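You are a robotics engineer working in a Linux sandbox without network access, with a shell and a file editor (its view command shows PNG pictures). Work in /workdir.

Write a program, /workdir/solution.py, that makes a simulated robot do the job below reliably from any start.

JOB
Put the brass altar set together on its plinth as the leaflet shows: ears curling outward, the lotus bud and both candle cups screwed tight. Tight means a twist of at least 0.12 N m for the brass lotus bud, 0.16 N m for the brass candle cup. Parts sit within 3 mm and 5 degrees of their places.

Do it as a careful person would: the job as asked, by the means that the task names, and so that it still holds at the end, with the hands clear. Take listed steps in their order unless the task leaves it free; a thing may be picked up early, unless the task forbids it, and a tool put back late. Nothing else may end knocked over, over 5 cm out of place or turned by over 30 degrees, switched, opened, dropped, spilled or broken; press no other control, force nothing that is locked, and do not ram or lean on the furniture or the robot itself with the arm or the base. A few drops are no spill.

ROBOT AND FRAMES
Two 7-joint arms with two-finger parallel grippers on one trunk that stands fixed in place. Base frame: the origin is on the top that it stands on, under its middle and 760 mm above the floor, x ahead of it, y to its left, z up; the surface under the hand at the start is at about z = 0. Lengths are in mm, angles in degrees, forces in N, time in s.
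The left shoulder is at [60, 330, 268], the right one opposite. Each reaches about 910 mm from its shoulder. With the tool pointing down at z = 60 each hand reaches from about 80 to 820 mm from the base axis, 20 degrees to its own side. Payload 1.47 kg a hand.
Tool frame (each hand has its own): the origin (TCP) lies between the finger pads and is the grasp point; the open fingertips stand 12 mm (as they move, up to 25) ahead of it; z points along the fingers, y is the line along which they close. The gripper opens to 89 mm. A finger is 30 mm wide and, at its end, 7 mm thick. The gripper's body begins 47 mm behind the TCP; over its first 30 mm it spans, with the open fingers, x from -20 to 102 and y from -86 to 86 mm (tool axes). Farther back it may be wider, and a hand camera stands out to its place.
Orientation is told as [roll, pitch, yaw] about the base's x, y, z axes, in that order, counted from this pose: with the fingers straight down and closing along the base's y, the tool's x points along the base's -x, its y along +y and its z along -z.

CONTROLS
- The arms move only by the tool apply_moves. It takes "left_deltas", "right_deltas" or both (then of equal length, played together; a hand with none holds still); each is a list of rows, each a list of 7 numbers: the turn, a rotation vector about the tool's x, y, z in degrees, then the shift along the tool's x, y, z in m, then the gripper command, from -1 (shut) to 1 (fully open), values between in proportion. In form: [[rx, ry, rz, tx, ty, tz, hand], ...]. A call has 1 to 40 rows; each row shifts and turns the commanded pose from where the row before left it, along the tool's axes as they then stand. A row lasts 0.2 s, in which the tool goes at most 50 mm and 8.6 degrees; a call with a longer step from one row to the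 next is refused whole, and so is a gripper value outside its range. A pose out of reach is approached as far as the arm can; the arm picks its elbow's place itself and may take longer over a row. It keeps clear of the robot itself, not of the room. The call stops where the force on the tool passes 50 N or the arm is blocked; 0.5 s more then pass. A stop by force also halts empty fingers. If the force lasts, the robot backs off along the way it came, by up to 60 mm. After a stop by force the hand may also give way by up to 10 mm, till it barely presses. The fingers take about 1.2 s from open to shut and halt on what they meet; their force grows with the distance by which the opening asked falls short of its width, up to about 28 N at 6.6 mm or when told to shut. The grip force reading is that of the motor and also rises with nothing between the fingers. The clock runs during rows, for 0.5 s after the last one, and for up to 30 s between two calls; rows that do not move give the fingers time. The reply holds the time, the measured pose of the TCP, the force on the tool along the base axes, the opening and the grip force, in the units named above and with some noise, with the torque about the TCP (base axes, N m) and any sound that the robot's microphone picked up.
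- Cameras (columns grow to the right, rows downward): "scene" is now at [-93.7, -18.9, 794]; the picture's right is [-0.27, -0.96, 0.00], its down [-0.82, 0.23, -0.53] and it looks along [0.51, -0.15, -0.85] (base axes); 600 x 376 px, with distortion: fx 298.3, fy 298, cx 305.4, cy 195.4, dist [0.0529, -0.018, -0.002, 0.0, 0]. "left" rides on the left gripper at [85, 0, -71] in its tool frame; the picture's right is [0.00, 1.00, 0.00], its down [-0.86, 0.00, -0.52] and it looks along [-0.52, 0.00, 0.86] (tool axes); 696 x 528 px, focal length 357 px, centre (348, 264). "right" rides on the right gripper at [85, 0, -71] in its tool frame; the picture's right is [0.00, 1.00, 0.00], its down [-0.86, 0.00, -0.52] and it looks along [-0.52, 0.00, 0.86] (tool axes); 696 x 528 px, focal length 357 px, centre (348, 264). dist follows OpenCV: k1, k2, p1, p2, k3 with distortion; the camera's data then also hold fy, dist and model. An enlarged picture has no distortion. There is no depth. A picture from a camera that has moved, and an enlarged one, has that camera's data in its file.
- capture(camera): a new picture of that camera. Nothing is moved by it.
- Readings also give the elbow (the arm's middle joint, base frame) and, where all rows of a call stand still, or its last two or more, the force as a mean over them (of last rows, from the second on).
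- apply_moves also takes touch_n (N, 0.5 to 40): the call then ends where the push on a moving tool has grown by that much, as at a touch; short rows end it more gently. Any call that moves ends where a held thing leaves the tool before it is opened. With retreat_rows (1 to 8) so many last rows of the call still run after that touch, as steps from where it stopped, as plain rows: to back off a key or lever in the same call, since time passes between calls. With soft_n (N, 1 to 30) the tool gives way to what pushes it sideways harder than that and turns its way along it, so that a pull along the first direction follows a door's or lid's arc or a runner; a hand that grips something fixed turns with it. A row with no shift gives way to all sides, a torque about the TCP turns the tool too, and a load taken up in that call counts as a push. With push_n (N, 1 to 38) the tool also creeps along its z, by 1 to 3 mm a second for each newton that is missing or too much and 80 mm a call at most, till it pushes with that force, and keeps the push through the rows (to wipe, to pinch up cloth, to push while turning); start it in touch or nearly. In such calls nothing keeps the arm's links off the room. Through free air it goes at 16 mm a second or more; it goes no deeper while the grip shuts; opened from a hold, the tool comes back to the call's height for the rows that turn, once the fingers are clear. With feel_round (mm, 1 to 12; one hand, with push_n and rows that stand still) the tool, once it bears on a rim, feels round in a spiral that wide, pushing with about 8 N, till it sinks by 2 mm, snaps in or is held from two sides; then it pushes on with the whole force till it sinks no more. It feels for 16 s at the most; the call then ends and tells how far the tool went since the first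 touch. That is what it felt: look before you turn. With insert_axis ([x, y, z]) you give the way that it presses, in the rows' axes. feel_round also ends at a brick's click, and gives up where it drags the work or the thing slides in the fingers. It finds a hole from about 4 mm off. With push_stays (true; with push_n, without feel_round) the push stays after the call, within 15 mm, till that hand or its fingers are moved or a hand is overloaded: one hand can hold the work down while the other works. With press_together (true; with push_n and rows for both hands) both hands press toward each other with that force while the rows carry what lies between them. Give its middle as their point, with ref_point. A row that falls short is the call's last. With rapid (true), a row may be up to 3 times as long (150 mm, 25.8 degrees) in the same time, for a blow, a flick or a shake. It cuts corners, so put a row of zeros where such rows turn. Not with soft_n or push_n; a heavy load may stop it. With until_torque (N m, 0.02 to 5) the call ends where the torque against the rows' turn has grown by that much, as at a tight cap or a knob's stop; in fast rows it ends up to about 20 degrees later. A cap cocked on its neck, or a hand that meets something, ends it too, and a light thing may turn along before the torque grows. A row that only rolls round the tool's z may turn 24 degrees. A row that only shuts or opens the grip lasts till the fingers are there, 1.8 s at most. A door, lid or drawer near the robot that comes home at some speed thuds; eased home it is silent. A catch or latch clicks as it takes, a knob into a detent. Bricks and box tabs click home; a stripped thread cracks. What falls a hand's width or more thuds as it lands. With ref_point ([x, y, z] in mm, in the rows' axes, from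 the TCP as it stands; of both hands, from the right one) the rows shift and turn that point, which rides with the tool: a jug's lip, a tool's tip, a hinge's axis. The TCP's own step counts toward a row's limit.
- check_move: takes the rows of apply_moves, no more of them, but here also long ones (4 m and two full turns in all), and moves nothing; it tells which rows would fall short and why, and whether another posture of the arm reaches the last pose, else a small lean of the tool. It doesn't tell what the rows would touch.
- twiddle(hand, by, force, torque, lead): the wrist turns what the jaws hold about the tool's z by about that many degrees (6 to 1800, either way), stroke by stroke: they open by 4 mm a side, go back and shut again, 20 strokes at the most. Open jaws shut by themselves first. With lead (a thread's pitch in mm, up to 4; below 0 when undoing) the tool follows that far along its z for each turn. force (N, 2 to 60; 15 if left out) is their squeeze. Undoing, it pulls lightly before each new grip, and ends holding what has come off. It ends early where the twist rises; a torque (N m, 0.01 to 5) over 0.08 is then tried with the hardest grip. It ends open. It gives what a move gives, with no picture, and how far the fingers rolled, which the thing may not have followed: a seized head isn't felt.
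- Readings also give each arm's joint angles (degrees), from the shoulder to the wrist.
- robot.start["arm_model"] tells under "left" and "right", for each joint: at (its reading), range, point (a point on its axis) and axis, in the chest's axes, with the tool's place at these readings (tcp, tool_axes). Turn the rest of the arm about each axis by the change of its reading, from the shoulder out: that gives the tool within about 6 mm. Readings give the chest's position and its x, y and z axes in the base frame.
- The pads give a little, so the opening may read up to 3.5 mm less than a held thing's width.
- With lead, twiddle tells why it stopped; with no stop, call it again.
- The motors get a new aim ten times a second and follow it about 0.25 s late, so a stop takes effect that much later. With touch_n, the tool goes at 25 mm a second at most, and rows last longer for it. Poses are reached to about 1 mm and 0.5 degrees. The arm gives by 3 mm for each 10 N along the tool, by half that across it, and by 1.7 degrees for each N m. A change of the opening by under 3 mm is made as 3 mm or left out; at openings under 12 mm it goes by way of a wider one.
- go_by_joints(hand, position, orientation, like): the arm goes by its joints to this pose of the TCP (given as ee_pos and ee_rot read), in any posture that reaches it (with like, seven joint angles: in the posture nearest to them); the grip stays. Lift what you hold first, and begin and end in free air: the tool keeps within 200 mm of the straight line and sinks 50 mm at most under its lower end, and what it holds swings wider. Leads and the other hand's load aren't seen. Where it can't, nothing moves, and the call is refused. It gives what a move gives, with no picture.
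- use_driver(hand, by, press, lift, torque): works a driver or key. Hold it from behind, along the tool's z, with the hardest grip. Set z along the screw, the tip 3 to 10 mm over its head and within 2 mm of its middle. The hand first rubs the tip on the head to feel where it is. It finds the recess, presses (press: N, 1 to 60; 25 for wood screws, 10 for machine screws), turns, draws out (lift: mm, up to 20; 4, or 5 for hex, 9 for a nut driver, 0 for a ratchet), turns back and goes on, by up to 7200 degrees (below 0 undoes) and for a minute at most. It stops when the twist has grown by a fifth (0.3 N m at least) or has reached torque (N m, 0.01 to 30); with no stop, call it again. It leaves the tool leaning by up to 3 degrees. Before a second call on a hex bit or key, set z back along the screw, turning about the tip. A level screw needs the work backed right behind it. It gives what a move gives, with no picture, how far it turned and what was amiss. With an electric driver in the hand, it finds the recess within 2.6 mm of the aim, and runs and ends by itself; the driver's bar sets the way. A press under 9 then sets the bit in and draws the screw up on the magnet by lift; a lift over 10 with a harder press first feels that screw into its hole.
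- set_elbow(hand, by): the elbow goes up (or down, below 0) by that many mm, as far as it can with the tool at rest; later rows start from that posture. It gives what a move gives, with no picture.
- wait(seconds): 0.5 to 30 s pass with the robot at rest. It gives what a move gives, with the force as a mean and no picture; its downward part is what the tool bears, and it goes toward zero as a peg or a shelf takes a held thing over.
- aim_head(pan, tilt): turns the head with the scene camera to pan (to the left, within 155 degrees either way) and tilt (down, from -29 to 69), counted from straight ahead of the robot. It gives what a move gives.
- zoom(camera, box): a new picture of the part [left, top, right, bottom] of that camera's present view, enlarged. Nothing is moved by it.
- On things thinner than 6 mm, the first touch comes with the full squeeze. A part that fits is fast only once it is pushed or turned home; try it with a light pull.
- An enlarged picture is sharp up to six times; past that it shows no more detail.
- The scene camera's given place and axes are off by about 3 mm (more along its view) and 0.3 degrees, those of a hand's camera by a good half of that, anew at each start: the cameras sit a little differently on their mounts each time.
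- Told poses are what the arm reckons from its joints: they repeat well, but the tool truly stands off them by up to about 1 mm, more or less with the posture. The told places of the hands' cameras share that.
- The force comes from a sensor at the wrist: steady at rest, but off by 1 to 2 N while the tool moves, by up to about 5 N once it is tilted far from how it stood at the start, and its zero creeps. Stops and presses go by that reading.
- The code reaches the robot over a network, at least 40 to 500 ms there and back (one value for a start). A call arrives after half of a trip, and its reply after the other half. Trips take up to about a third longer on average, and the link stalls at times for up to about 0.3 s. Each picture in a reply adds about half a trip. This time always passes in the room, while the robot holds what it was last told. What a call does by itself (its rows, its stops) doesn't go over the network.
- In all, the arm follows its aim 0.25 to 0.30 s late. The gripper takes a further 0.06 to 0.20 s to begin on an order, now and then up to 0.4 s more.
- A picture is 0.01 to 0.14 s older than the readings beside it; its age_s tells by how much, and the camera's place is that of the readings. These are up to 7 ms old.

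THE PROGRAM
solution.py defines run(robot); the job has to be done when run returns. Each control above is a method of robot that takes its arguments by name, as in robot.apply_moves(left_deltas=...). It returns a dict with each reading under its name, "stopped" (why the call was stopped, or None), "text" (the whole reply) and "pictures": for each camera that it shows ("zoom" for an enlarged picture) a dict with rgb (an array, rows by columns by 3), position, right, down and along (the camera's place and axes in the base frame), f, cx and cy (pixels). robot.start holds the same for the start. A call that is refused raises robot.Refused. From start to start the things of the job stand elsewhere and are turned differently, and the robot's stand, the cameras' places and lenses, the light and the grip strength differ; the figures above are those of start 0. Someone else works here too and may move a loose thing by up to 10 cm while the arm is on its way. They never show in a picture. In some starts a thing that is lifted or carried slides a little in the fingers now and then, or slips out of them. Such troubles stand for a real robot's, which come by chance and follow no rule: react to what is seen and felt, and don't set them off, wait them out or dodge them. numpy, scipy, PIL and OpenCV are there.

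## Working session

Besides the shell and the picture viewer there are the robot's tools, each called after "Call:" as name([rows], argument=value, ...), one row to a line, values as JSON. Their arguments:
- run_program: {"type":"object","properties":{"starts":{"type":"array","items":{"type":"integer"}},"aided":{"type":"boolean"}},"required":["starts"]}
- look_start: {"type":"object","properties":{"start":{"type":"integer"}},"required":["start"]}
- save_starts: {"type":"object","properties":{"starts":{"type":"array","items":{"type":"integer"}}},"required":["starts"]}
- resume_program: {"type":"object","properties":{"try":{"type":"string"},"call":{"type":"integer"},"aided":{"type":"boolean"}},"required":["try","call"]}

Start 0 reads:
t: 0.0
left_ee_pos: [561.4, 22.6, 255.2]
left_ee_rot: [0.0, 0.1, 0.1]
left_wrist_force: [0.0, 0.0, 0.0]
left_wrist_torque: [0.0, 0.0, 0.0]
left_opening: 88.7
left_grasp_force: 0.1
left_joint angles: [4.7, 26.4, 35.3, 82.3, -15.3, 76.2, -139.1]
left_elbow: [226.0, 285.8, 511.0]
right_ee_pos: [409.8, -410.2, 338.9]
right_ee_rot: [0.1, 0.0, -0.3]
right_wrist_force: [0.0, 0.0, 0.0]
right_wrist_torque: [0.0, 0.0, 0.0]
right_opening: 88.7
right_grasp_force: 0.1
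right_joint angles: [-54.4, -28.5, 31.7, 121.0, 14.7, 84.0, 152.8]
right_elbow: [23.9, -232.0, 546.9]
chest position: [-0.0, -0.3, 267.9]
chest axes: [[1.0, 0.0002, 0.0], [-0.0002, 1.0, 0.0], [0.0, 0.0, 1.0]]
head pan, tilt: [-15.9, 58.0]
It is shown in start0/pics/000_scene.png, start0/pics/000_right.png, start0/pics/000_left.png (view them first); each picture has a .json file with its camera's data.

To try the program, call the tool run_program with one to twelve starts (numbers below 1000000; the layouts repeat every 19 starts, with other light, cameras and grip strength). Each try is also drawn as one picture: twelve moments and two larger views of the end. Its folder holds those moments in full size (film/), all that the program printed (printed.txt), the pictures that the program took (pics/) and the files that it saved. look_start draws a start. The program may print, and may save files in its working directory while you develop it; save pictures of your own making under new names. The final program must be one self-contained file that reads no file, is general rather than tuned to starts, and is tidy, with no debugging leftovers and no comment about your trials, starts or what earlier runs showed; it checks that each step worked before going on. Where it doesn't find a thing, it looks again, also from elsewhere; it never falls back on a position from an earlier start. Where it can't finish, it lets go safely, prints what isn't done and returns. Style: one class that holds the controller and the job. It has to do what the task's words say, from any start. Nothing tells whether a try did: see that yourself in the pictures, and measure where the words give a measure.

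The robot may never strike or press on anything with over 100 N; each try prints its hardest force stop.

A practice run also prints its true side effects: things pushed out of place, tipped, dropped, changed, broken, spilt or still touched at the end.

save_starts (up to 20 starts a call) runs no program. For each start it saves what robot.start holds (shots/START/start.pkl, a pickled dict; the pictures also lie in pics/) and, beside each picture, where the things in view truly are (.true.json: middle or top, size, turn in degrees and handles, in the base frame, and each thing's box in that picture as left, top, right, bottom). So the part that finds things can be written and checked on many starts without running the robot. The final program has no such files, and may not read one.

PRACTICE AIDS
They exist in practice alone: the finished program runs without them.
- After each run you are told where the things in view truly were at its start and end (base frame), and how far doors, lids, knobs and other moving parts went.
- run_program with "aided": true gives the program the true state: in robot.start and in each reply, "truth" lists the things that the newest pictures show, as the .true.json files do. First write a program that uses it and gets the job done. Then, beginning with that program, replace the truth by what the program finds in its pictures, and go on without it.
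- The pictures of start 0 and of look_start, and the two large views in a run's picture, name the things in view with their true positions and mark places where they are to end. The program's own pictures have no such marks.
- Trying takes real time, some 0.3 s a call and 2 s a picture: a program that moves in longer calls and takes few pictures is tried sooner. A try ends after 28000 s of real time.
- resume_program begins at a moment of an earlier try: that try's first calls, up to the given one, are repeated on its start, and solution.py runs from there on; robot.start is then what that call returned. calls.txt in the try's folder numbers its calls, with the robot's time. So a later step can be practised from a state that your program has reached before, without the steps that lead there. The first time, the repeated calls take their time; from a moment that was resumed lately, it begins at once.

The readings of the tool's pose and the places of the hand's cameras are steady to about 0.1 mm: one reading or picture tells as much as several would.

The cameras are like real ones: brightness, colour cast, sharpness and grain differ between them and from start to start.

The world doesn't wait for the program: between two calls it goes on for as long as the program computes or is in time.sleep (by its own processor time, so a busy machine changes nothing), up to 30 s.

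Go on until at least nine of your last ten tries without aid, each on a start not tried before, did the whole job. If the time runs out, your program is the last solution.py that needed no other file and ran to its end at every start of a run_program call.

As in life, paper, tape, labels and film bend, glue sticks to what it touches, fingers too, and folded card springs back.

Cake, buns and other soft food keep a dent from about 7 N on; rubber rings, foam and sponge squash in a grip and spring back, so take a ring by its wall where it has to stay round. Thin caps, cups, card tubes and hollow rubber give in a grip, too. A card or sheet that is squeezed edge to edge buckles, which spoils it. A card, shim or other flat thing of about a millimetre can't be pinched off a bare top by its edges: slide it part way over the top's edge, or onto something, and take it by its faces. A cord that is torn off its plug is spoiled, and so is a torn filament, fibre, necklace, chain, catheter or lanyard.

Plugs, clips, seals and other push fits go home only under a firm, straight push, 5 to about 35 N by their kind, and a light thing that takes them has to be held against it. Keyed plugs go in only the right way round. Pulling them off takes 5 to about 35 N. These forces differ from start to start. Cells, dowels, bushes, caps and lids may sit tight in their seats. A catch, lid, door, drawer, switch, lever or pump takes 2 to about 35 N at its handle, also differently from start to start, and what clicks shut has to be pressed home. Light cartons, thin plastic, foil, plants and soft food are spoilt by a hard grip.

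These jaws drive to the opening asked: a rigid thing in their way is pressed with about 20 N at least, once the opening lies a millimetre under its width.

```bash
cd /workdir; ls -laR . | head -50; cat start0/pics/*.json; nproc; python3 -c "import cv2, scipy, numpy; print(cv2.__version__, scipy.__version__, numpy.__version__)"
```

```text
.:
total 16
drwxr-xr-x  4 agent agent 4096 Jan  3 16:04 .
drwxr-xr-x 22 root  root  4096 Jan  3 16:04 ..
drwxr-xr-x  2 agent agent 4096 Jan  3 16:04 pics
drwxr-xr-x  3 agent agent 4096 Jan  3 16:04 start0

./pics:
total 8
drwxr-xr-x 2 agent agent 4096 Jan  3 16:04 .
drwxr-xr-x 4 agent agent 4096 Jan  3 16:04 ..

./start0:
total 12
drwxr-xr-x 3 agent agent 4096 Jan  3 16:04 .
drwxr-xr-x 4 agent agent 4096 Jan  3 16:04 ..
drwxr-xr-x 2 agent agent 4096 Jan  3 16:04 pics

./start0/pics:
total 1416
drwxr-xr-x 2 agent agent   4096 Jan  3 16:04 .
drwxr-xr-x 3 agent agent   4096 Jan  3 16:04 ..
-rw-r--r-- 1 agent agent    193 Jan  1  1970 000_left.json
-rw-r--r-- 1 agent agent 517295 Jan  1  1970 000_left.png
-rw-r--r-- 1 agent agent    194 Jan  1  1970 000_right.json
-rw-r--r-- 1 agent agent 554487 Jan  1  1970 000_right.png
-rw-r--r-- 1 agent agent    269 Jan  1  1970 000_scene.json
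-rw-r--r-- 1 agent agent 348709 Jan  1  1970 000_scene.png
{"position": [476.6, 22.9, 325.9], "right": [-0.0008, 1.0, -0.0015], "down": [0.8568, 0.0016, 0.5156], "along": [0.5156, -0.0009, -0.8568], "f": 357.3, "cx": 348.0, "cy": 264.0, "age_s": 0.044}{"position": [323.5, -410.9, 408.4], "right": [0.0051, 1.0, 0.0004], "down": [0.8559, -0.0046, 0.5172], "along": [0.5172, -0.0023, -0.8559], "f": 357.3, "cx": 348.0, "cy": 264.0, "age_s": 0.023}{"position": [-93.7, -18.9, 794.0], "right": [-0.274, -0.9617, 0.0], "down": [-0.8154, 0.2324, -0.5302], "along": [0.5099, -0.1453, -0.8479], "f": 298.3, "cx": 305.4, "cy": 195.4, "fy": 298.0, "dist": [0.0529, -0.018, -0.002, 0.0, 0], "model": "radial", "age_s": 0.037}2
4.12.0 1.16.1 2.3.5
```

View /workdir/start0/pics/000_scene.png

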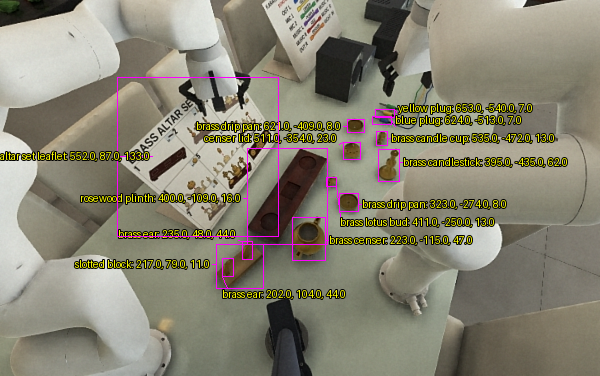

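View /workdir/start0/pics/000_right.png

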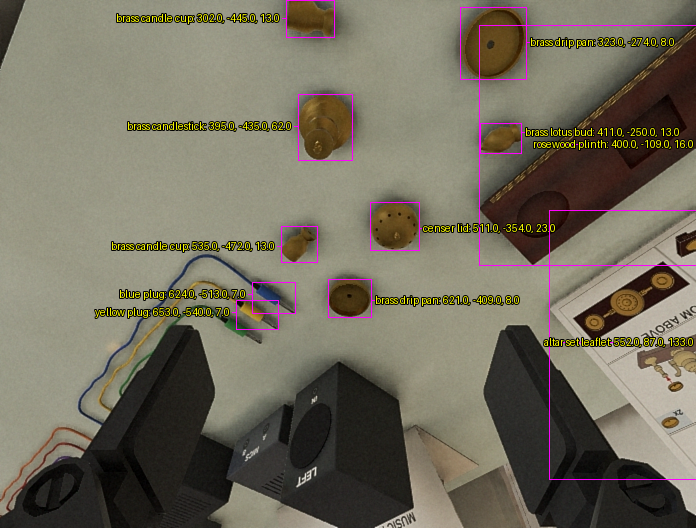

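View /workdir/start0/pics/000_left.png

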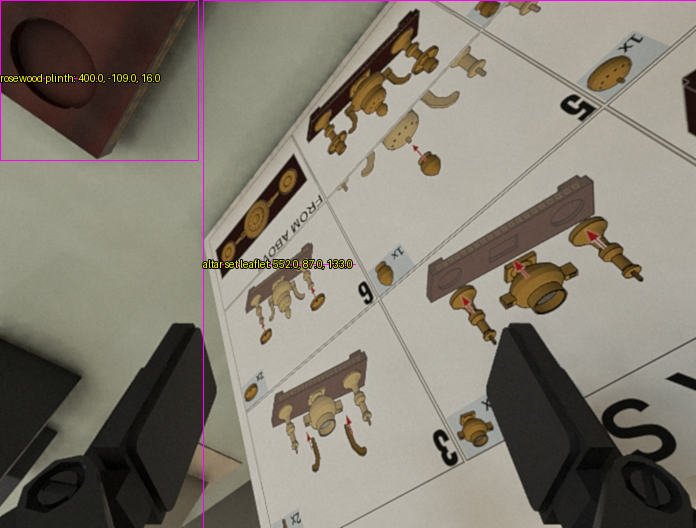

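Call:
save_starts(starts=[0,1,2,3,4,5,6,7,8,9,10,11,12,13,14,15,16,17,18])

```text
shots/0: start.pkl, pics/000_scene.true.json, pics/000_right.true.json, pics/000_left.true.json
shots/1: start.pkl, pics/000_scene.true.json, pics/000_right.true.json, pics/000_left.true.json
shots/2: start.pkl, pics/000_scene.true.json, pics/000_right.true.json, pics/000_left.true.json
shots/3: start.pkl, pics/000_scene.true.json, pics/000_right.true.json, pics/000_left.true.json
shots/4: start.pkl, pics/000_scene.true.json, pics/000_right.true.json, pics/000_left.true.json
shots/5: start.pkl, pics/000_scene.true.json, pics/000_right.true.json, pics/000_left.true.json
shots/6: start.pkl, pics/000_scene.true.json, pics/000_right.true.json, pics/000_left.true.json
shots/7: start.pkl, pics/000_scene.true.json, pics/000_right.true.json, pics/000_left.true.json
shots/8: start.pkl, pics/000_scene.true.json, pics/000_right.true.json, pics/000_left.true.json
shots/9: start.pkl, pics/000_scene.true.json, pics/000_right.true.json, pics/000_left.true.json
shots/10: start.pkl, pics/000_scene.true.json, pics/000_right.true.json, pics/000_left.true.json
shots/11: start.pkl, pics/000_scene.true.json, pics/000_right.true.json, pics/000_left.true.json
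shots/12: start.pkl, pics/000_scene.true.json, pics/000_right.true.json, pics/000_left.true.json
shots/13: start.pkl, pics/000_scene.true.json, pics/000_right.true.json, pics/000_left.true.json
shots/14: start.pkl, pics/000_scene.true.json, pics/000_right.true.json, pics/000_left.true.json
shots/15: start.pkl, pics/000_scene.true.json, pics/000_right.true.json, pics/000_left.true.json
shots/16: start.pkl, pics/000_scene.true.json, pics/000_right.true.json, pics/000_left.true.json
shots/17: start.pkl, pics/000_scene.true.json, pics/000_right.true.json, pics/000_left.true.json
shots/18: start.pkl, pics/000_scene.true.json, pics/000_right.true.json, pics/000_left.true.json
```

Call:
look_start(start=1)

```text
t: 0.0
left_ee_pos: [462.9, 0.2, 354.5]
left_ee_rot: [0.0, 0.0, 0.0]
left_wrist_force: [0.0, 0.0, 0.0]
left_wrist_torque: [0.0, 0.0, 0.0]
left_opening: 88.8
left_grasp_force: 0.0
left_joint angles: [28.5, 9.1, 12.2, 85.2, -1.9, 85.8, -139.3]
left_elbow: [140.1, 274.3, 549.0]
right_ee_pos: [240.8, -687.7, 295.9]
right_ee_rot: [-0.1, -0.1, -0.1]
right_wrist_force: [0.0, 0.0, 0.0]
right_wrist_torque: [0.0, 0.0, 0.0]
right_opening: 88.8
right_grasp_force: 0.1
right_joint angles: [-75.4, -15.5, 10.8, 121.5, 3.0, 73.6, 114.2]
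right_elbow: [62.1, -299.9, 564.1]
chest position: [0.0, 0.2, 268.2]
chest axes: [[1.0, -0.0004, 0.0], [0.0004, 1.0, 0.0], [0.0, 0.0, 1.0]]
head pan, tilt: [-14.3, 60.6]
pictures: runs/002_start1/pics/000_scene.png, runs/002_start1/pics/000_right.png, runs/002_start1/pics/000_left.png
```

```bash
cd /workdir; cat shots/0/pics/000_scene.true.json; echo; python3 -c "
import pickle
d=pickle.load(open('shots/0/start.pkl','rb'))
for k,v in d.items():
    if k!='pictures': print(k, ':', v)
for k,v in d['pictures'].items(): print(k,{a:(b if a!='rgb' else b.shape) for a,b in v.items()})
"; ls shots/0/pics
```

```text
{"time_s": 0.0, "things": [{"name": "rosewood plinth", "centre": [400.0, -109.0, 16.0], "size": [330.0, 100.0, 32.0], "yaw": -43.0, "tilt": 0, "foot_top_z": [0.0, 32.0], "box": [247, 148, 327, 244]}, {"name": "brass censer", "centre": [223.0, -115.0, 47.0], "size": [129.0, 92.0, 93.0], "yaw": 137.0, "tilt": 0, "foot_top_z": [0.0, 93.0], "box": [292, 217, 325, 260]}, {"name": "brass ear", "centre": [202.0, 104.0, 44.0], "size": [37.0, 6.0, 76.0], "yaw": -60.0, "tilt": 0, "foot_top_z": [6.0, 82.0], "box": [222, 258, 233, 276]}, {"name": "brass ear", "centre": [235.0, 48.0, 44.0], "size": [37.0, 6.0, 76.0], "yaw": -60.0, "tilt": 0, "foot_top_z": [6.0, 82.0], "box": [242, 241, 252, 259]}, {"name": "censer lid", "centre": [511.0, -354.0, 23.0], "size": [58.0, 58.0, 45.0], "yaw": 173.0, "tilt": 0, "foot_top_z": [0.0, 45.0], "box": [343, 142, 360, 159]}, {"name": "brass drip pan", "centre": [323.0, -274.0, 8.0], "size": [59.0, 59.0, 15.0], "yaw": 128.0, "tilt": 0, "foot_top_z": [0.0, 15.0], "box": [339, 193, 358, 211]}, {"name": "brass candlestick", "centre": [395.0, -435.0, 62.0], "size": [56.0, 56.0, 123.0], "yaw": 143.0, "tilt": 0, "foot_top_z": [0.0, 123.0], "box": [378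, 149, 399, 181]}, {"name": "brass drip pan", "centre": [621.0, -409.0, 8.0], "size": [59.0, 59.0, 15.0], "yaw": -21.0, "tilt": 0, "foot_top_z": [0.0, 15.0], "box": [347, 119, 364, 132]}, {"name": "brass lotus bud", "centre": [411.0, -250.0, 13.0], "size": [25.0, 25.0, 39.0], "yaw": 116.0, "tilt": 90, "foot_top_z": [0.0, 25.0], "box": [326, 177, 336, 186]}, {"name": "brass candle cup", "centre": [302.0, -445.0, 13.0], "size": [26.0, 26.0, 40.0], "yaw": -12.0, "tilt": 83, "foot_top_z": [-2.0, 28.0]}, {"name": "brass candle cup", "centre": [535.0, -472.0, 13.0], "size": [26.0, 26.0, 40.0], "yaw": 45.0, "tilt": 83, "foot_top_z": [-2.0, 28.0], "box": [376, 131, 387, 145]}, {"name": "altar set leaflet", "centre": [552.0, 87.0, 133.0], "size": [420.0, 193.0, 265.0], "yaw": -42.0, "tilt": 0, "foot_top_z": [0.0, 265.0], "box": [117, 77, 278, 236]}, {"name": "blue plug", "centre": [624.0, -513.0, 7.0], "size": [15.0, 15.0, 72.0], "yaw": -43.0, "tilt": 90, "foot_top_z": [-1.0, 16.0], "box": [372, 116, 391, 124]}, {"name": "slotted block", "centre": [217.0, 79.0, 11.0], "size": [120.0, 50.0, 22.0], "yaw": -60.0, "tilt": 0, "foot_top_z": [0.0, 22.0], "box": [216, 244, 263, 288]}, {"name": "yellow plug", "centre": [653.0, -540.0, 7.0], "size": [15.0, 15.0, 72.0], "yaw": -43.0, "tilt": 90, "foot_top_z": [-1.0, 16.0], "box": [375, 109, 394, 117]}]}
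stopped : None
text : t: 0.0
left_ee_pos: [561.4, 22.6, 255.2]
left_ee_rot: [0.0, 0.1, 0.1]
left_wrist_force: [0.0, 0.0, 0.0]
left_wrist_torque: [0.0, 0.0, 0.0]
left_opening: 88.7
left_grasp_force: 0.1
left_joint angles: [4.7, 26.4, 35.3, 82.3, -15.3, 76.2, -139.1]
left_elbow: [226.0, 285.8, 511.0]
right_ee_pos: [409.8, -410.2, 338.9]
right_ee_rot: [0.1, 0.0, -0.3]
right_wrist_force: [0.0, 0.0, 0.0]
right_wrist_torque: [0.0, 0.0, 0.0]
right_opening: 88.7
right_grasp_force: 0.1
right_joint angles: [-54.4, -28.5, 31.7, 121.0, 14.7, 84.0, 152.8]
right_elbow: [23.9, -232.0, 546.9]
chest position: [-0.0, -0.3, 267.9]
chest axes: [[1.0, 0.0002, 0.0], [-0.0002, 1.0, 0.0], [0.0, 0.0, 1.0]]
head pan, tilt: [-15.9, 58.0]
t : 0.0
left_ee_pos : [561.4, 22.6, 255.2]
left_ee_rot : [0.0, 0.1, 0.1]
left_wrist_force : [0.0, 0.0, 0.0]
left_wrist_torque : [0.0, 0.0, 0.0]
left_opening : 88.7
left_grasp_force : 0.1
left_joint angles : [4.7, 26.4, 35.3, 82.3, -15.3, 76.2, -139.1]
left_elbow : [226.0, 285.8, 511.0]
right_ee_pos : [409.8, -410.2, 338.9]
right_ee_rot : [0.1, 0.0, -0.3]
right_wrist_force : [0.0, 0.0, 0.0]
right_wrist_torque : [0.0, 0.0, 0.0]
right_opening : 88.7
right_grasp_force : 0.1
right_joint angles : [-54.4, -28.5, 31.7, 121.0, 14.7, 84.0, 152.8]
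right_elbow : [23.9, -232.0, 546.9]
chest position : [-0.0, -0.3, 267.9]
chest axes : [[1.0, 0.0002, 0.0], [-0.0002, 1.0, 0.0], [0.0, 0.0, 1.0]]
head pan, tilt : [-15.9, 58.0]
arm_model : {'left': {'at': [4.69, 26.39, 35.34, 82.27, -15.29, 76.22, -139.09], 'range': [[-175.0, 175.0], [-116.0, 118.0], [-175.0, 175.0], [-3.0, 181.0], [-175.0, 175.0], [-95.0, 178.0], [-175.0, 175.0]], 'point': [[60.0, 330.0, 0.0], [60.0, 330.0, 0.0], [189.8, 319.4, 262.5], [225.6, 285.9, 243.5], [504.0, 72.2, 234.2], [504.0, 72.2, 234.2], [561.4, 22.4, 137.2]], 'axis': [[0.0, 0.0, -1.0], [0.0817, 0.9967, 0.0], [-0.4431, 0.0363, -0.8958], [0.5831, 0.7706, -0.2572], [-0.7343, 0.6354, 0.2389], [0.6541, 0.7564, -0.0011], [0.0013, 0.0004, 1.0]], 'slides': [False, False, False, False, False, False, False], 'tcp': [561.2, 22.4, -12.6], 'tool_axes': [[-1.0, -0.001, 0.0013], [-0.001, 1.0, -0.0004], [-0.0013, -0.0004, -1.0]]}, 'right': {'at': [-54.43, -28.5, 31.72, 120.98, 14.7, 84.02, 152.82], 'range': [[-175.0, 175.0], [-116.0, 118.0], [-175.0, 175.0], [-3.0, 181.0], [-175.0, 175.0], [-95.0, 178.0], [-175.0, 175.0]], 'point': [[60.0, -330.0, 0.0], [60.0, -330.0, 0.0], [-21.3, -216.3, 257.5], [24.0, -232.2, 278.8], [342.1, -375.6, 317.6], [342.1, -375.6, 317.6], [409.6, -410.5, 220.6]], 'axis': [[0.0, 0.0, 1.0], [0.8134, 0.5818, 0.0], [-0.2776, 0.3881, 0.8788], [0.4231, 0.8707, -0.2508], [0.8824, -0.4589, -0.1045], [0.4615, 0.8871, 0.0015], [0.0005, 0.0015, -1.0]], 'slides': [False, False, False, False, False, False, False], 'tcp': [409.7, -410.3, 70.8], 'tool_axes': [[-1.0, 0.0053, -0.0005], [0.0053, 1.0, 0.0015], [0.0005, 0.0015, -1.0]]}}
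scene {'position': array([-93.7, -18.9, 794. ]), 'right': array([-0.274 , -0.9617,  0.    ]), 'down': array([-0.8154,  0.2324, -0.5302]), 'along': array([ 0.5099, -0.1453, -0.8479]), 'f': 298.3, 'cx': 305.4, 'cy': 195.4, 'fy': 298.0, 'dist': array([ 0.0529, -0.018 , -0.002 ,  0.    ,  0.    ]), 'model': 'radial', 'age_s': 0.037, 'rgb': (376, 600, 3)}
right {'position': array([ 323.5, -410.9,  408.4]), 'right': array([5.1e-03, 1.0e+00, 4.0e-04]), 'down': array([ 0.8559, -0.0046,  0.5172]), 'along': array([ 0.5172, -0.0023, -0.8559]), 'f': 357.3, 'cx': 348.0, 'cy': 264.0, 'age_s': 0.023, 'rgb': (528, 696, 3)}
left {'position': array([476.6,  22.9, 325.9]), 'right': array([-8.0e-04,  1.0e+00, -1.5e-03]), 'down': array([0.8568, 0.0016, 0.5156]), 'along': array([ 0.5156, -0.0009, -0.8568]), 'f': 357.3, 'cx': 348.0, 'cy': 264.0, 'age_s': 0.044, 'rgb': (528, 696, 3)}
000_left.json
000_left.png
000_left.true.json
000_right.json
000_right.png
000_right.true.json
000_scene.json
000_scene.png
000_scene.true.json
```

```bash
cd /workdir; mkdir -p tmp; python3 -c "
from PIL import Image
import numpy as np
for g,ids in enumerate([range(0,6),range(6,12),range(12,19)]):
    ids=list(ids)
    W=Image.new('RGB',(1800,376*((len(ids)+2)//3)))
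    for k,i in enumerate(ids):
        W.paste(Image.open(f'shots/{i}/pics/000_scene.png'),((k%3)*600,(k//3)*376))
    W.save(f'tmp/m{g}.png')
"
```

```text
(no output)
```

View /workdir/tmp/m0.png

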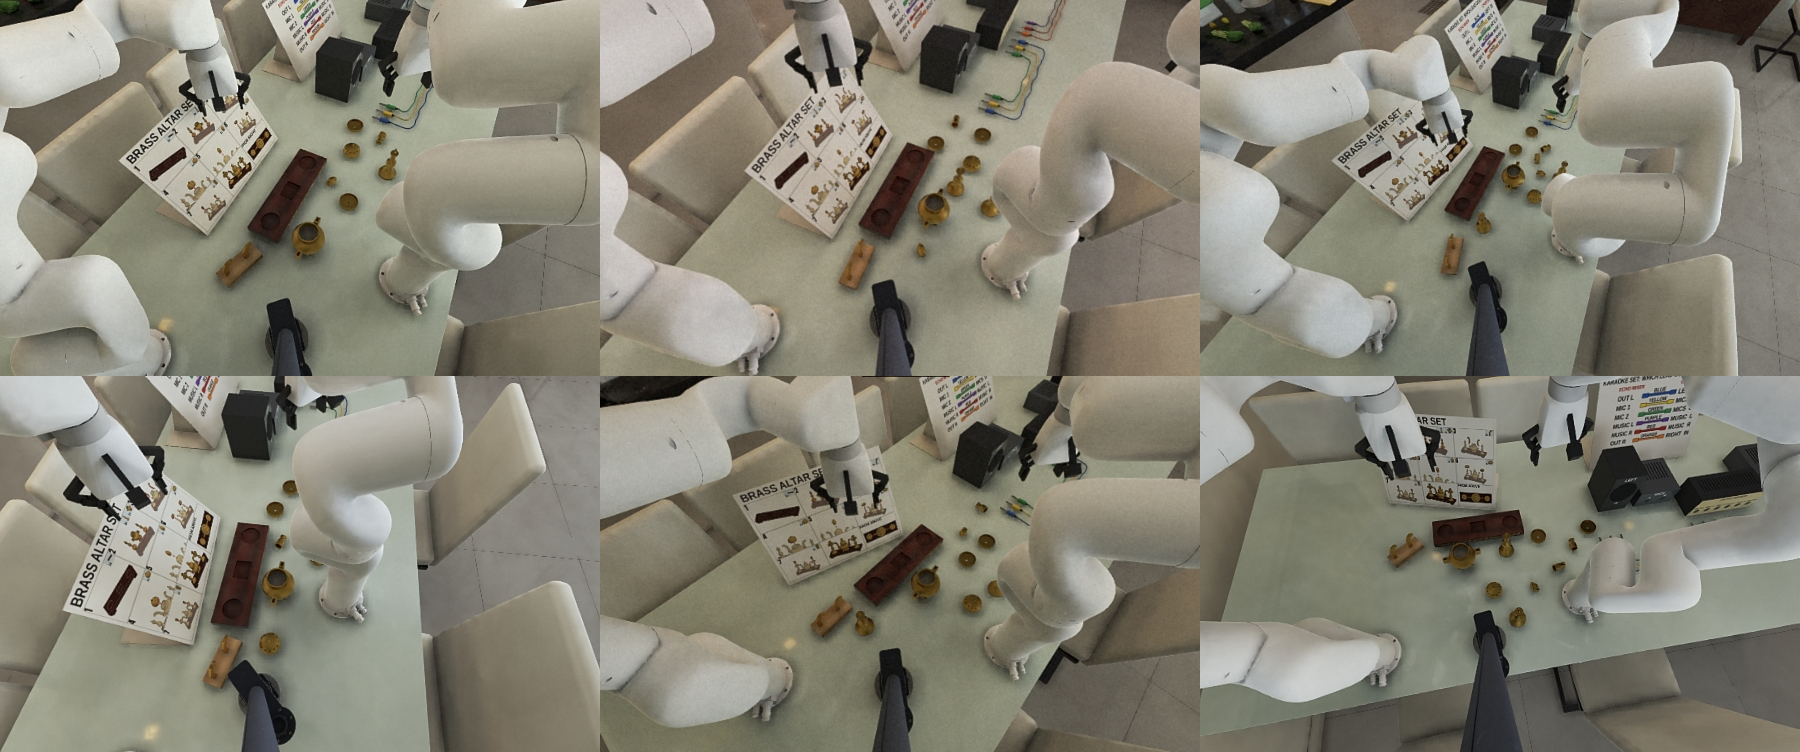

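View /workdir/tmp/m1.png

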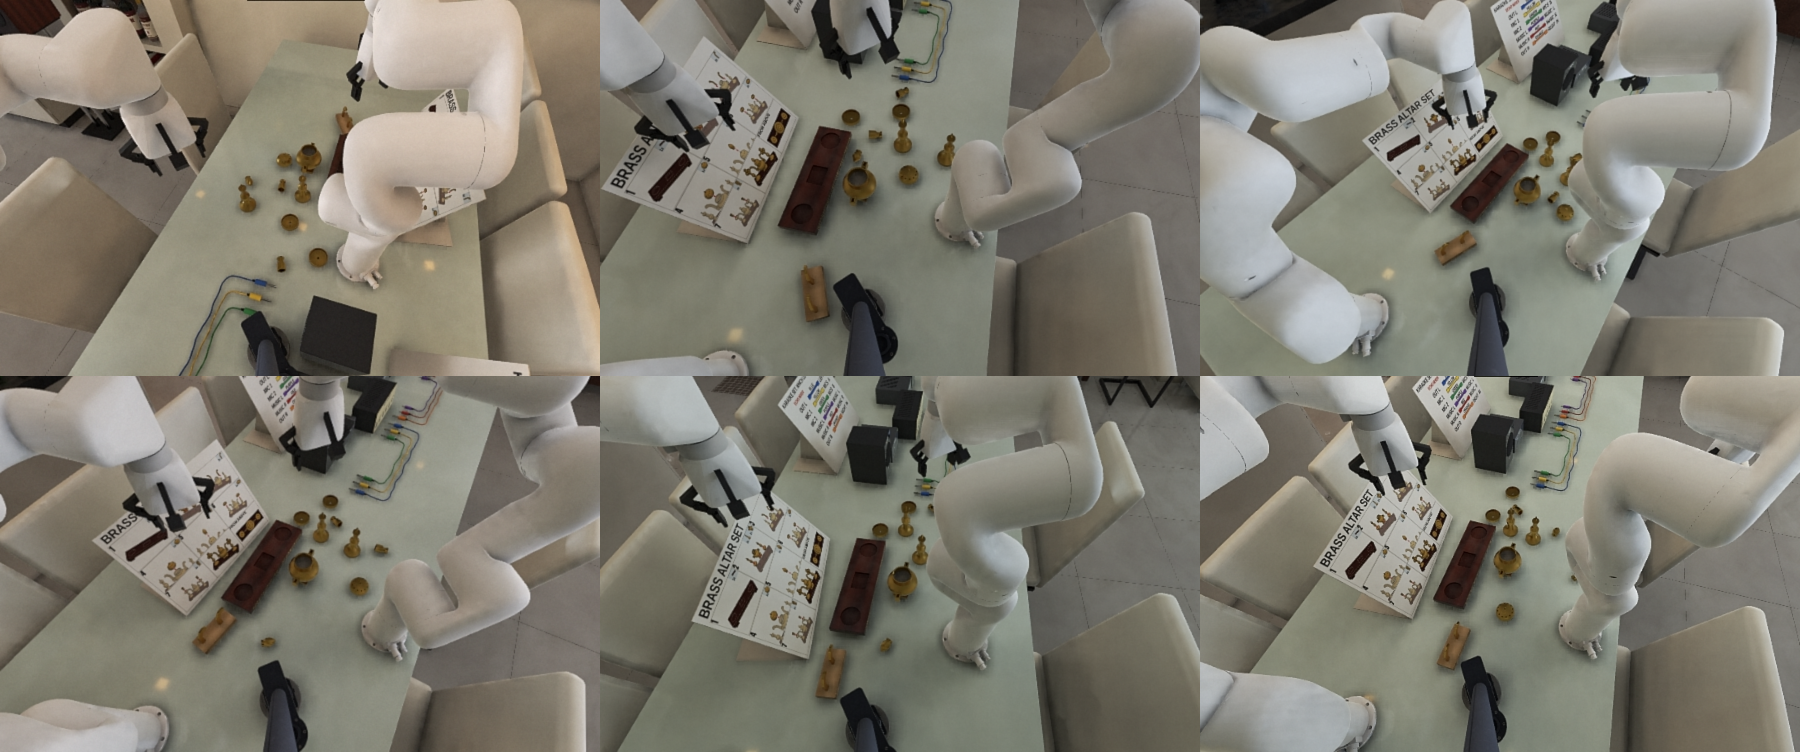

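View /workdir/tmp/m2.png

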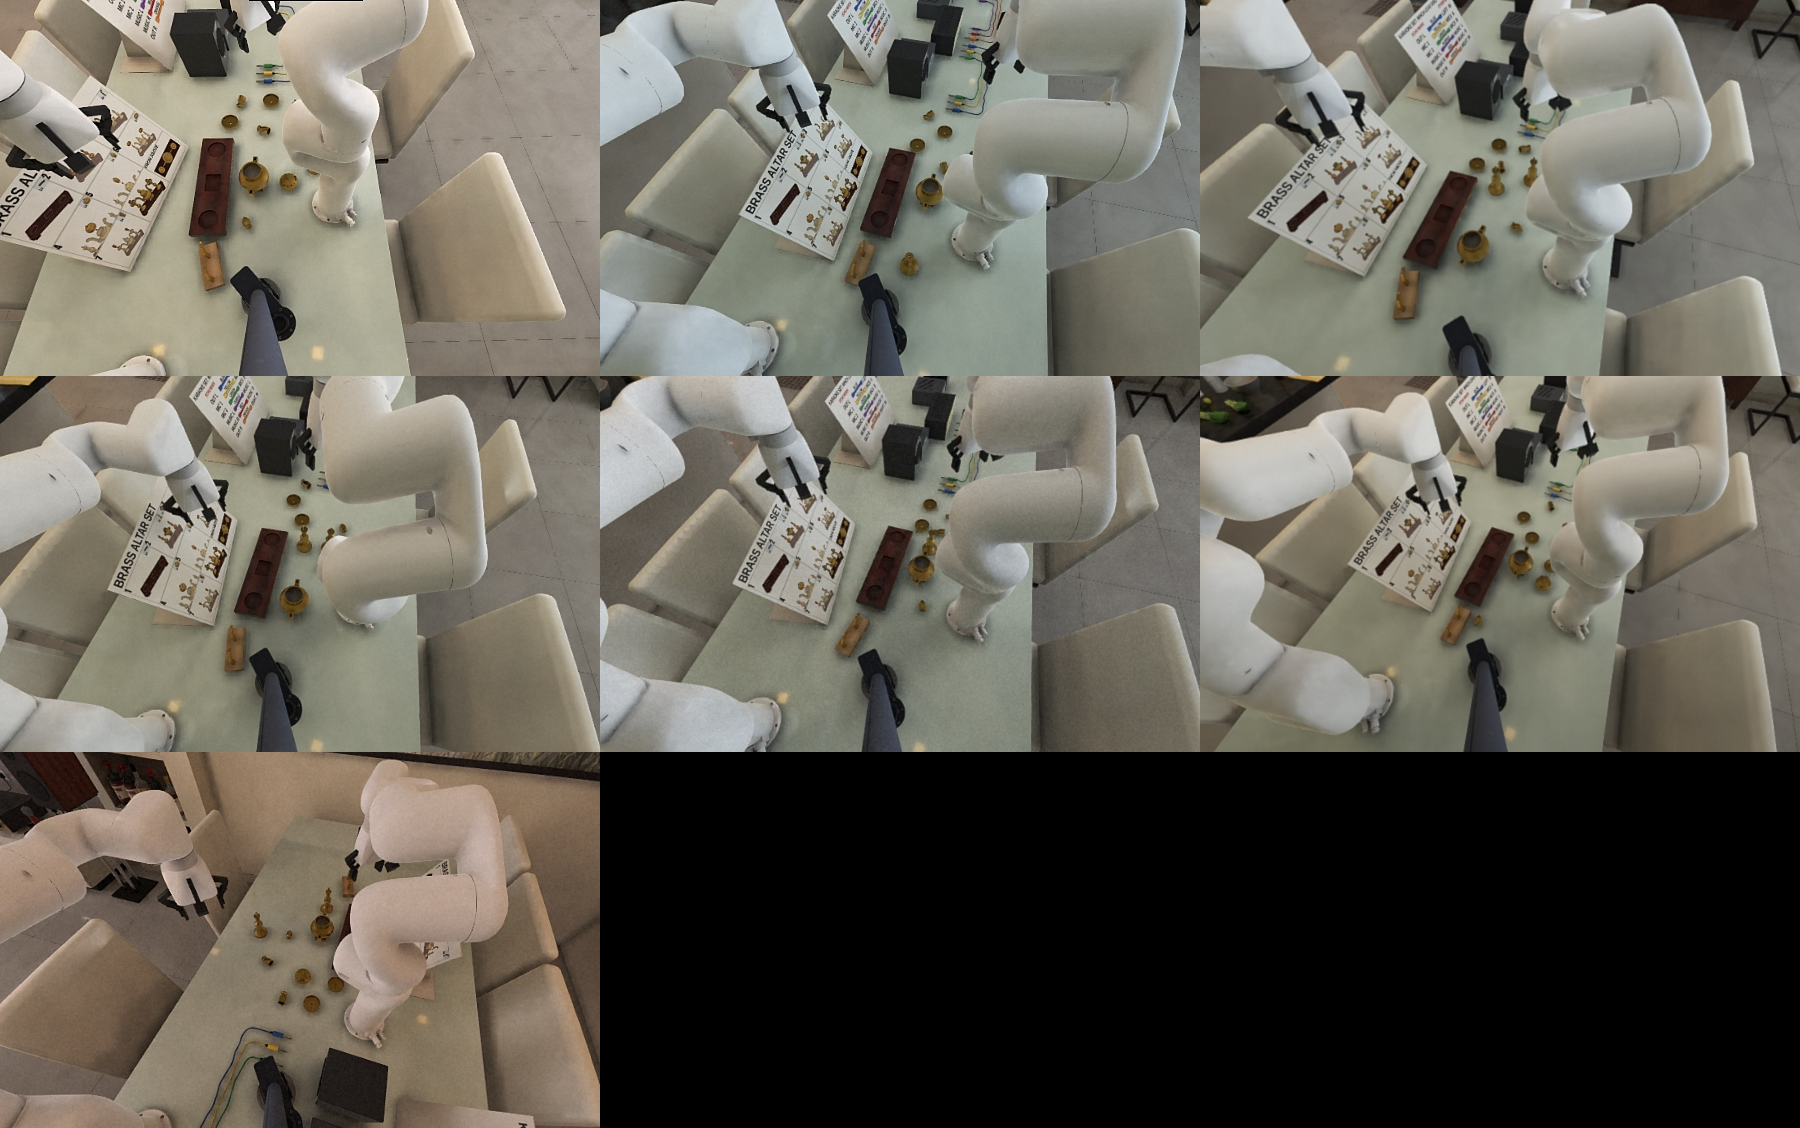

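```bash
cd /workdir; cat > tmp/truth.py <<'E'
import json,pickle,glob
import numpy as np
def truth(i):
    out=[]
    for c in ('scene','left','right'):
        for t in json.load(open(f'/workdir/shots/{i}/pics/000_{c}.true.json'))['things']:
            if not any(o['name']==t['name'] and o['centre']==t['centre'] for o in out): out.append(t)
    return out
if __name__=='__main__':
  for i in range(19):
    d=pickle.load(open(f'/workdir/shots/{i}/start.pkl','rb'))
    print('==',i,d['left_ee_pos'],d['right_ee_pos'],d['head pan, tilt'], d['pictures']['scene']['position'], d['arm_model']['left']['point'][0], d['chest position'])
    print('   ','; '.join(f"{t['name'].replace('brass ','')} {[int(v) for v in t['centre']]} y{t['yaw']:.0f}"+(f" t{t['tilt']}" if t['tilt'] else '') for t in sorted(truth(i),key=lambda t:t['name']) if 'plug' not in t['name']))
E
python3 tmp/truth.py
```

```text
== 0 [561.4, 22.6, 255.2] [409.8, -410.2, 338.9] [-15.9, 58.0] [-93.7 -18.9 794. ] [60.0, 330.0, 0.0] [-0.0, -0.3, 267.9]
    altar set leaflet [552, 87, 133] y-42; candle cup [302, -445, 13] y-12 t83; candle cup [535, -472, 13] y45 t83; candlestick [395, -435, 62] y143; censer [223, -115, 47] y137; drip pan [323, -274, 8] y128; drip pan [621, -409, 8] y-21; ear [202, 104, 44] y-60; ear [235, 48, 44] y-60; lotus bud [411, -250, 13] y116 t90; censer lid [511, -354, 23] y173; rosewood plinth [400, -109, 16] y-43; slotted block [217, 79, 11] y-60
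== 1 [462.9, 0.2, 354.5] [240.8, -687.7, 295.9] [-14.3, 60.6] [-96.1 -16.2 790.8] [60.0, 330.0, 0.0] [0.0, 0.2, 268.2]
    altar set leaflet [474, 64, 133] y-37; candle cup [311, -438, 13] y23 t83; candle cup [584, -373, 13] y-119 t83; candlestick [230, -359, 62] y2; candlestick [322, -281, 62] y154; censer [250, -184, 47] y-38; drip pan [507, -275, 8] y-41; drip pan [501, -442, 8] y-11; ear [133, 74, 44] y-36; ear [186, 36, 44] y-36; lotus bud [155, -122, 13] y179 t90; censer lid [395, -362, 23] y106; rosewood plinth [362, -110, 16] y-40
== 2 [459.0, -53.3, 229.9] [339.2, -412.4, 345.2] [-21.9, 61.2] [-99.3 -24.3 790.2] [60.0, 330.0, 0.0] [0.0, 0.1, 268.0]
    altar set leaflet [539, 79, 133] y-52; candle cup [415, -374, 13] y62 t83; candle cup [455, -434, 13] y-168 t83; candlestick [214, -64, 62] y-95; candlestick [296, -417, 62] y-144; censer [348, -235, 47] y-40; drip pan [498, -309, 8] y-37; drip pan [566, -418, 8] y93; ear [127, 81, 44] y-27; ear [185, 51, 44] y-27; lotus bud [342, -358, 13] y47 t90; censer lid [256, -286, 23] y51; rosewood plinth [400, -102, 16] y-45; slotted block [152, 68, 11] y-27
== 3 [388.1, -54.7, 346.2] [402.4, -498.8, 309.9] [-41.2, 63.1] [-112.7  -41.5  788. ] [60.0, 330.0, 0.0] [0.1, -0.1, 267.9]
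    altar set leaflet [439, -15, 133] y-43; candle cup [317, -318, 13] y-154 t83; candle cup [417, -566, 13] y-55 t83; candlestick [200, -371, 62] y158; censer [193, -211, 47] y-50; drip pan [430, -385, 8] y-53; drip pan [469, -486, 8] y31; ear [117, 48, 44] y-61; ear [149, -9, 44] y-61; censer lid [88, -95, 23] y115; left party speaker [710, -507, 87] y-48; rosewood plinth [305, -165, 16] y-48; slotted block [131, 23, 11] y-61
== 4 [389.7, 38.9, 293.6] [443.7, -462.5, 276.2] [-8.4, 60.7] [-94.8  -9.6 790.7] [60.0, 330.0, 0.0] [0.1, 0.1, 268.0]
    altar set leaflet [510, 134, 133] y-69; candle cup [573, -405, 13] y-61 t83; candlestick [174, 66, 62] y39; candlestick [238, -359, 62] y169; censer [269, -131, 47] y-43; drip pan [358, -294, 8] y156; drip pan [420, -380, 8] y-144; ear [199, 183, 44] y-50; ear [240, 133, 44] y-50; lotus bud [467, -306, 13] y-38 t90; censer lid [198, -268, 23] y-145; rosewood plinth [371, -68, 16] y-50; slotted block [217, 161, 11] y-50
== 5 [385.8, 68.9, 359.6] [366.8, -282.6, 328.2] [-16.4, 66.6] [-103.   -16.7  783. ] [60.0, 330.0, 0.0] [-0.1, 0.3, 268.1]
    altar set leaflet [647, 15, 133] y-111; candle cup [182, -299, 13] y-171 t83; candle cup [252, -378, 13] y-98 t83; candlestick [298, -140, 62] y57; candlestick [47, -103, 62] y-34; censer [295, 19, 47] y-88; drip pan [321, -270, 8] y-3; drip pan [306, -462, 8] y-13; ear [376, 234, 44] y-62; ear [407, 177, 44] y-62; lotus bud [135, -190, 13] y-162 t90; censer lid [160, -55, 23] y-116; left party speaker [424, -592, 87] y-96; rosewood plinth [410, -63, 16] y-96; slotted block [389, 209, 11] y-62
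== 6 [390.5, -29.7, 332.9] [347.5, -538.4, 339.2] [-33.0, 56.6] [-101.   -38.4  795.7] [60.0, 330.0, 0.0] [0.1, -0.1, 267.9]
    altar set leaflet [162, -662, 133] y141; candle cup [417, -280, 13] y-128 t83; candle cup [174, -133, 13] y-114 t83; candlestick [344, -319, 62] y128; candlestick [415, -145, 62] y133; censer [443, -409, 47] y132; drip pan [279, -228, 8] y-3; drip pan [131, -237, 8] y131; ear [568, -667, 44] y160; ear [507, -644, 44] y160; lotus bud [494, -192, 13] y-8 t90; censer lid [513, -347, 23] y131; rosewood plinth [347, -500, 16] y132; slotted block [541, -657, 11] y160
== 7 [456.2, 75.3, 253.0] [373.6, -272.9, 329.8] [-34.7, 64.6] [-109.7  -34.9  786.4] [60.0, 330.0, 0.0] [0.0, 0.0, 268.1]
    altar set leaflet [537, 85, 133] y-44; candle cup [423, -294, 13] y149 t83; candle cup [517, -460, 13] y-175 t83; candlestick [347, -345, 62] y-46; candlestick [233, -427, 62] y34; censer [281, -159, 47] y-47; drip pan [525, -267, 8] y-49; drip pan [454, -412, 8] y52; ear [80, 86, 44] y-20; ear [141, 63, 44] y-20; lotus bud [386, -206, 13] y-53 t90; censer lid [248, -297, 23] y-58; rosewood plinth [383, -79, 16] y-47; slotted block [107, 76, 11] y-20
== 8 [456.9, -72.1, 252.0] [423.4, -481.1, 291.2] [-16.4, 60.9] [-97.1 -18.5 790.6] [60.0, 330.0, 0.0] [-0.1, -0.0, 268.0]
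    altar set leaflet [532, 13, 133] y-52; candle cup [265, -301, 13] y-147 t83; candle cup [399, -441, 13] y3 t83; candlestick [423, -335, 62] y-12; candlestick [324, -379, 62] y9; censer [295, -211, 47] y-53; drip pan [513, -301, 8] y-51; drip pan [520, -398, 8] y-46; ear [173, 84, 44] y-72; ear [193, 22, 44] y-72; censer lid [200, -316, 23] y38; rosewood plinth [385, -112, 16] y-51; slotted block [182, 57, 11] y-72
== 9 [387.4, 58.0, 310.5] [419.3, -269.4, 338.7] [-22.5, 60.1] [-98.5 -25.5 791.5] [60.0, 330.0, 0.0] [0.0, -0.1, 268.2]
    altar set leaflet [518, 62, 133] y-54; candle cup [299, -460, 13] y141 t83; candle cup [463, -375, 13] y-76 t83; candlestick [431, -303, 62] y-49; candlestick [336, -372, 62] y-172; censer [310, -189, 47] y-47; drip pan [526, -270, 8] y-50; drip pan [557, -397, 8] y92; ear [223, 134, 44] y-58; ear [257, 79, 44] y-58; lotus bud [150, -18, 13] y80 t90; censer lid [206, -329, 23] y72; rosewood plinth [392, -89, 16] y-49; slotted block [238, 110, 11] y-58
== 10 [462.3, 20.5, 338.5] [444.0, -466.3, 281.5] [-30.9, 57.1] [-100.   -35.8  795. ] [60.0, 330.0, 0.0] [0.1, -0.0, 267.9]
    altar set leaflet [462, 41, 133] y-31; candle cup [526, -538, 13] y-76 t83; candlestick [492, -396, 62] y11; candlestick [364, -376, 62] y10; censer [289, -262, 47] y-44; drip pan [536, -317, 8] y-39; drip pan [581, -463, 8] y-108; ear [142, 42, 44] y-36; ear [195, 4, 44] y-36; lotus bud [156, -129, 13] y-65 t90; left party speaker [823, -434, 87] y-39; rosewood plinth [370, -159, 16] y-39; slotted block [165, 25, 11] y-36
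== 11 [462.9, 15.2, 342.2] [224.1, -695.4, 323.7] [-21.6, 59.8] [-97.8 -24.6 791.8] [60.0, 330.0, 0.0] [-0.0, 0.1, 268.0]
    altar set leaflet [505, 97, 133] y-33; candle cup [221, -413, 13] y11 t83; candle cup [566, -339, 13] y-80 t83; candlestick [486, -279, 62] y160; candlestick [420, -340, 62] y82; censer [339, -207, 47] y-41; drip pan [573, -242, 8] y-38; drip pan [660, -359, 8] y-11; ear [125, 53, 44] y-40; ear [175, 11, 44] y-40; lotus bud [415, -431, 13] y132 t90; censer lid [191, -140, 23] y-74; rosewood plinth [405, -87, 16] y-38
== 12 [388.2, 51.1, 320.2] [472.8, -438.6, 278.3] [-44.3, 65.3] [-116.8  -42.1  785.7] [60.0, 330.0, 0.0] [0.1, 0.1, 268.0]
    altar set leaflet [506, 92, 133] y-56; candle cup [416, -359, 13] y-69 t83; candle cup [566, -380, 13] y32 t83; candlestick [357, -459, 62] y-26; candlestick [191, -385, 62] y63; censer [276, -207, 47] y-46; drip pan [525, -297, 8] y-34; drip pan [498, -465, 8] y135; ear [139, 58, 44] y-27; ear [197, 29, 44] y-27; lotus bud [196, -103, 13] y166 t90; censer lid [208, -283, 23] y-47; rosewood plinth [360, -109, 16] y-42
== 13 [462.8, -8.8, 293.7] [352.0, -526.6, 338.5] [-25.3, 61.0] [-100.8  -28.   790.4] [60.0, 330.0, 0.0] [-0.0, 0.1, 267.9]
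    altar set leaflet [410, 24, 133] y-38; candle cup [333, -386, 13] y76 t83; candle cup [588, -456, 13] y7 t83; candlestick [74, -119, 62] y-56; candlestick [332, -521, 62] y155; censer [251, -278, 47] y-41; drip pan [473, -347, 8] y-36; drip pan [486, -473, 8] y-114; ear [121, 27, 44] y-44; ear [168, -18, 44] y-44; censer lid [250, -439, 23] y-138; rosewood plinth [333, -173, 16] y-40; slotted block [141, 7, 11] y-44
== 14 [517.1, 35.3, 332.5] [410.2, -455.4, 263.2] [-31.5, 55.7] [-98.9 -37.3 796.4] [60.0, 330.0, 0.0] [-0.1, 0.0, 267.9]
    altar set leaflet [544, 76, 133] y-47; candle cup [468, -363, 13] y-115 t83; candle cup [498, -483, 13] y173 t83; candlestick [399, -303, 62] y-62; candlestick [367, -424, 62] y-155; censer [233, -131, 47] y122; drip pan [525, -296, 8] y-45; drip pan [566, -412, 8] y-78; ear [195, 92, 44] y-28; ear [252, 61, 44] y-28; lotus bud [234, -281, 13] y23 t90; left party speaker [786, -454, 87] y-49; rosewood plinth [386, -106, 16] y-49
== 15 [458.6, -62.1, 230.0] [352.0, -388.4, 346.8] [-32.2, 62.2] [-105.7  -34.1  789. ] [60.0, 330.0, 0.0] [-0.2, 0.0, 267.9]
    altar set leaflet [469, 39, 133] y-35; candle cup [233, -322, 13] y146 t83; candle cup [600, -485, 13] y-79 t83; candlestick [344, -315, 62] y13; candlestick [289, -385, 62] y140; censer [167, -166, 47] y139; drip pan [447, -370, 8] y122; drip pan [550, -395, 8] y-63; ear [116, 68, 44] y-29; ear [173, 37, 44] y-29; lotus bud [332, -480, 13] y164 t90; rosewood plinth [328, -140, 16] y-43; slotted block [141, 54, 11] y-29
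== 16 [461.8, -20.2, 320.5] [393.9, -486.2, 305.4] [-26.7, 60.4] [-100.9  -29.8  791.1] [60.0, 330.0, 0.0] [0.0, 0.1, 268.0]
    altar set leaflet [461, 49, 133] y-33; candle cup [394, -424, 13] y-35 t83; candle cup [447, -510, 13] y-8 t83; candlestick [345, -354, 62] y-46; candlestick [300, -461, 62] y71; censer [261, -269, 47] y-43; drip pan [456, -381, 8] y-45; drip pan [538, -463, 8] y-69; ear [147, 44, 44] y-54; ear [185, -8, 44] y-54; lotus bud [155, -219, 13] y155 t90; rosewood plinth [345, -177, 16] y-43; slotted block [164, 21, 11] y-54
== 17 [459.8, -47.7, 257.8] [458.4, -465.3, 302.0] [-22.1, 60.9] [-99.2 -24.6 790.4] [60.0, 330.0, 0.0] [-0.1, -0.1, 268.0]
    altar set leaflet [474, 60, 133] y-37; candle cup [528, -498, 13] y-107 t83; candlestick [257, -362, 62] y129; candlestick [345, -447, 62] y145; censer [292, -245, 47] y-45; drip pan [404, -348, 8] y-45; drip pan [517, -362, 8] y-141; ear [149, 63, 44] y-45; ear [195, 17, 44] y-45; lotus bud [158, -30, 13] y145 t90; censer lid [200, -297, 23] y-43; rosewood plinth [351, -131, 16] y-44; slotted block [169, 43, 11] y-45
== 18 [462.7, -6.6, 298.1] [400.8, -504.0, 291.7] [-26.9, 55.0] [-95.8 -32.7 797.6] [60.0, 330.0, 0.0] [-0.1, -0.1, 267.9]
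    altar set leaflet [232, -644, 133] y140; candle cup [407, -134, 13] y-68 t83; candle cup [245, -126, 13] y-128 t83; candlestick [544, -468, 62] y-169; candlestick [550, -162, 62] y-92; censer [427, -376, 47] y141; drip pan [209, -313, 8] y137; drip pan [183, -204, 8] y-49; ear [642, -635, 44] y151; ear [585, -604, 44] y151; lotus bud [485, -261, 13] y149 t90; censer lid [288, -223, 23] y-18; rosewood plinth [352, -479, 16] y136; slotted block [617, -622, 11] y151
```

```bash
cd /workdir; cat > tmp/base.py <<'E'
import numpy as np, cv2, pickle, time
from scipy.spatial.transform import Rotation as Rot
R0=np.diag([-1.,1.,-1.])
def rot_of(rpy): return Rot.from_euler('xyz',rpy,degrees=True).as_matrix()@R0
def rpy_of(R): return Rot.from_matrix(R@R0.T).as_euler('xyz',degrees=True)
def unit(v): v=np.asarray(v,float); return v/np.linalg.norm(v)
class B:
    def __init__(s,robot):
        s.r=robot; s.st=dict(robot.start); s.grip={'left':1.,'right':1.}; s.n=0
    def up(s,o): s.st.update({k:v for k,v in o.items()}); return o
    def pose(s,h): return np.array(s.st[h+'_ee_pos'],float), rot_of(s.st[h+'_ee_rot'])
    def rows(s,h,p,R,step=45,astep=8,grip=None):
        p0,Ra=s.pose(h); p=np.asarray(p,float)
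        if R is None: R=Ra
        if grip is not None: s.grip[h]=grip
        rv=Rot.from_matrix(Ra.T@R).as_rotvec(degrees=True)
        n=int(max(1,np.ceil(np.linalg.norm(p-p0)/step),np.ceil(np.linalg.norm(rv)/astep)))
        out=[];Rc=Ra
        for i in range(n):
            d=Rc.T@(p-p0)/n/1000
            out.append([*(rv/n),*d,s.grip[h]]); Rc=Rc@Rot.from_rotvec(rv/n,degrees=True).as_matrix()
        return [[float(x) for x in r] for r in out]
    def move(s,h,p,R=None,step=45,astep=8,grip=None,**k):
        rows=s.rows(h,p,R,step,astep,grip)
        for i in range(0,len(rows),40):
            o=s.up(s.r.apply_moves(**{h+'_deltas':rows[i:i+40]},**k))
        return o
    def save(s,pic,name):
        cv2.imwrite(name+'.png',pic['rgb'][...,::-1])
        pickle.dump({k:v for k,v in pic.items() if k!='rgb'},open(name+'.pkl','wb'))
E
cat tmp/base.py > solution.py; cat >> solution.py <<'E'
def run(robot):
    b=B(robot)
    T={t['name']:t for t in robot.start['truth']}
    L=T['altar set leaflet']; c=np.array(L['centre']); a=np.radians(L['yaw'])
    print(L)
    o=b.move('left',[300,300,400]); print(o['text']); print(o.keys(), o['pictures'].keys())
    o=robot.capture(camera='scene'); print(o['text'])
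    n=np.array([np.sin(a),-np.cos(a),0])
    # camera looking at the leaflet
    al=unit(-n*np.cos(np.radians(35))+np.array([0,0,-np.sin(np.radians(35))]))
    cp=c-al*330
    right=unit(np.cross(al,[0,0,1]))*-1
    down=np.cross(al,right)
    Ct=np.array([[0,1,0],[-0.8568,0,-0.5156],[-0.5156,0,0.8568]]).T
    R=np.array([right,down,al]).T@Ct.T
    p=cp-R@np.array([85,0,-71])
    print(p,rpy_of(R))
    try:
        o=b.up(robot.go_by_joints(hand='right',position=list(p),orientation=list(rpy_of(R))))
    except robot.Refused as e: print(e)
    print(o['text'])
    o=robot.capture(camera='right')
    for x in range(3):
        for y in range(3):
            o=robot.zoom(camera='right',box=[110+x*160,70+y*130,110+x*160+190,70+y*130+145])
            print(o['text'], o['pictures']['zoom']['rgb'].shape)
E
```

```text
(no output)
```

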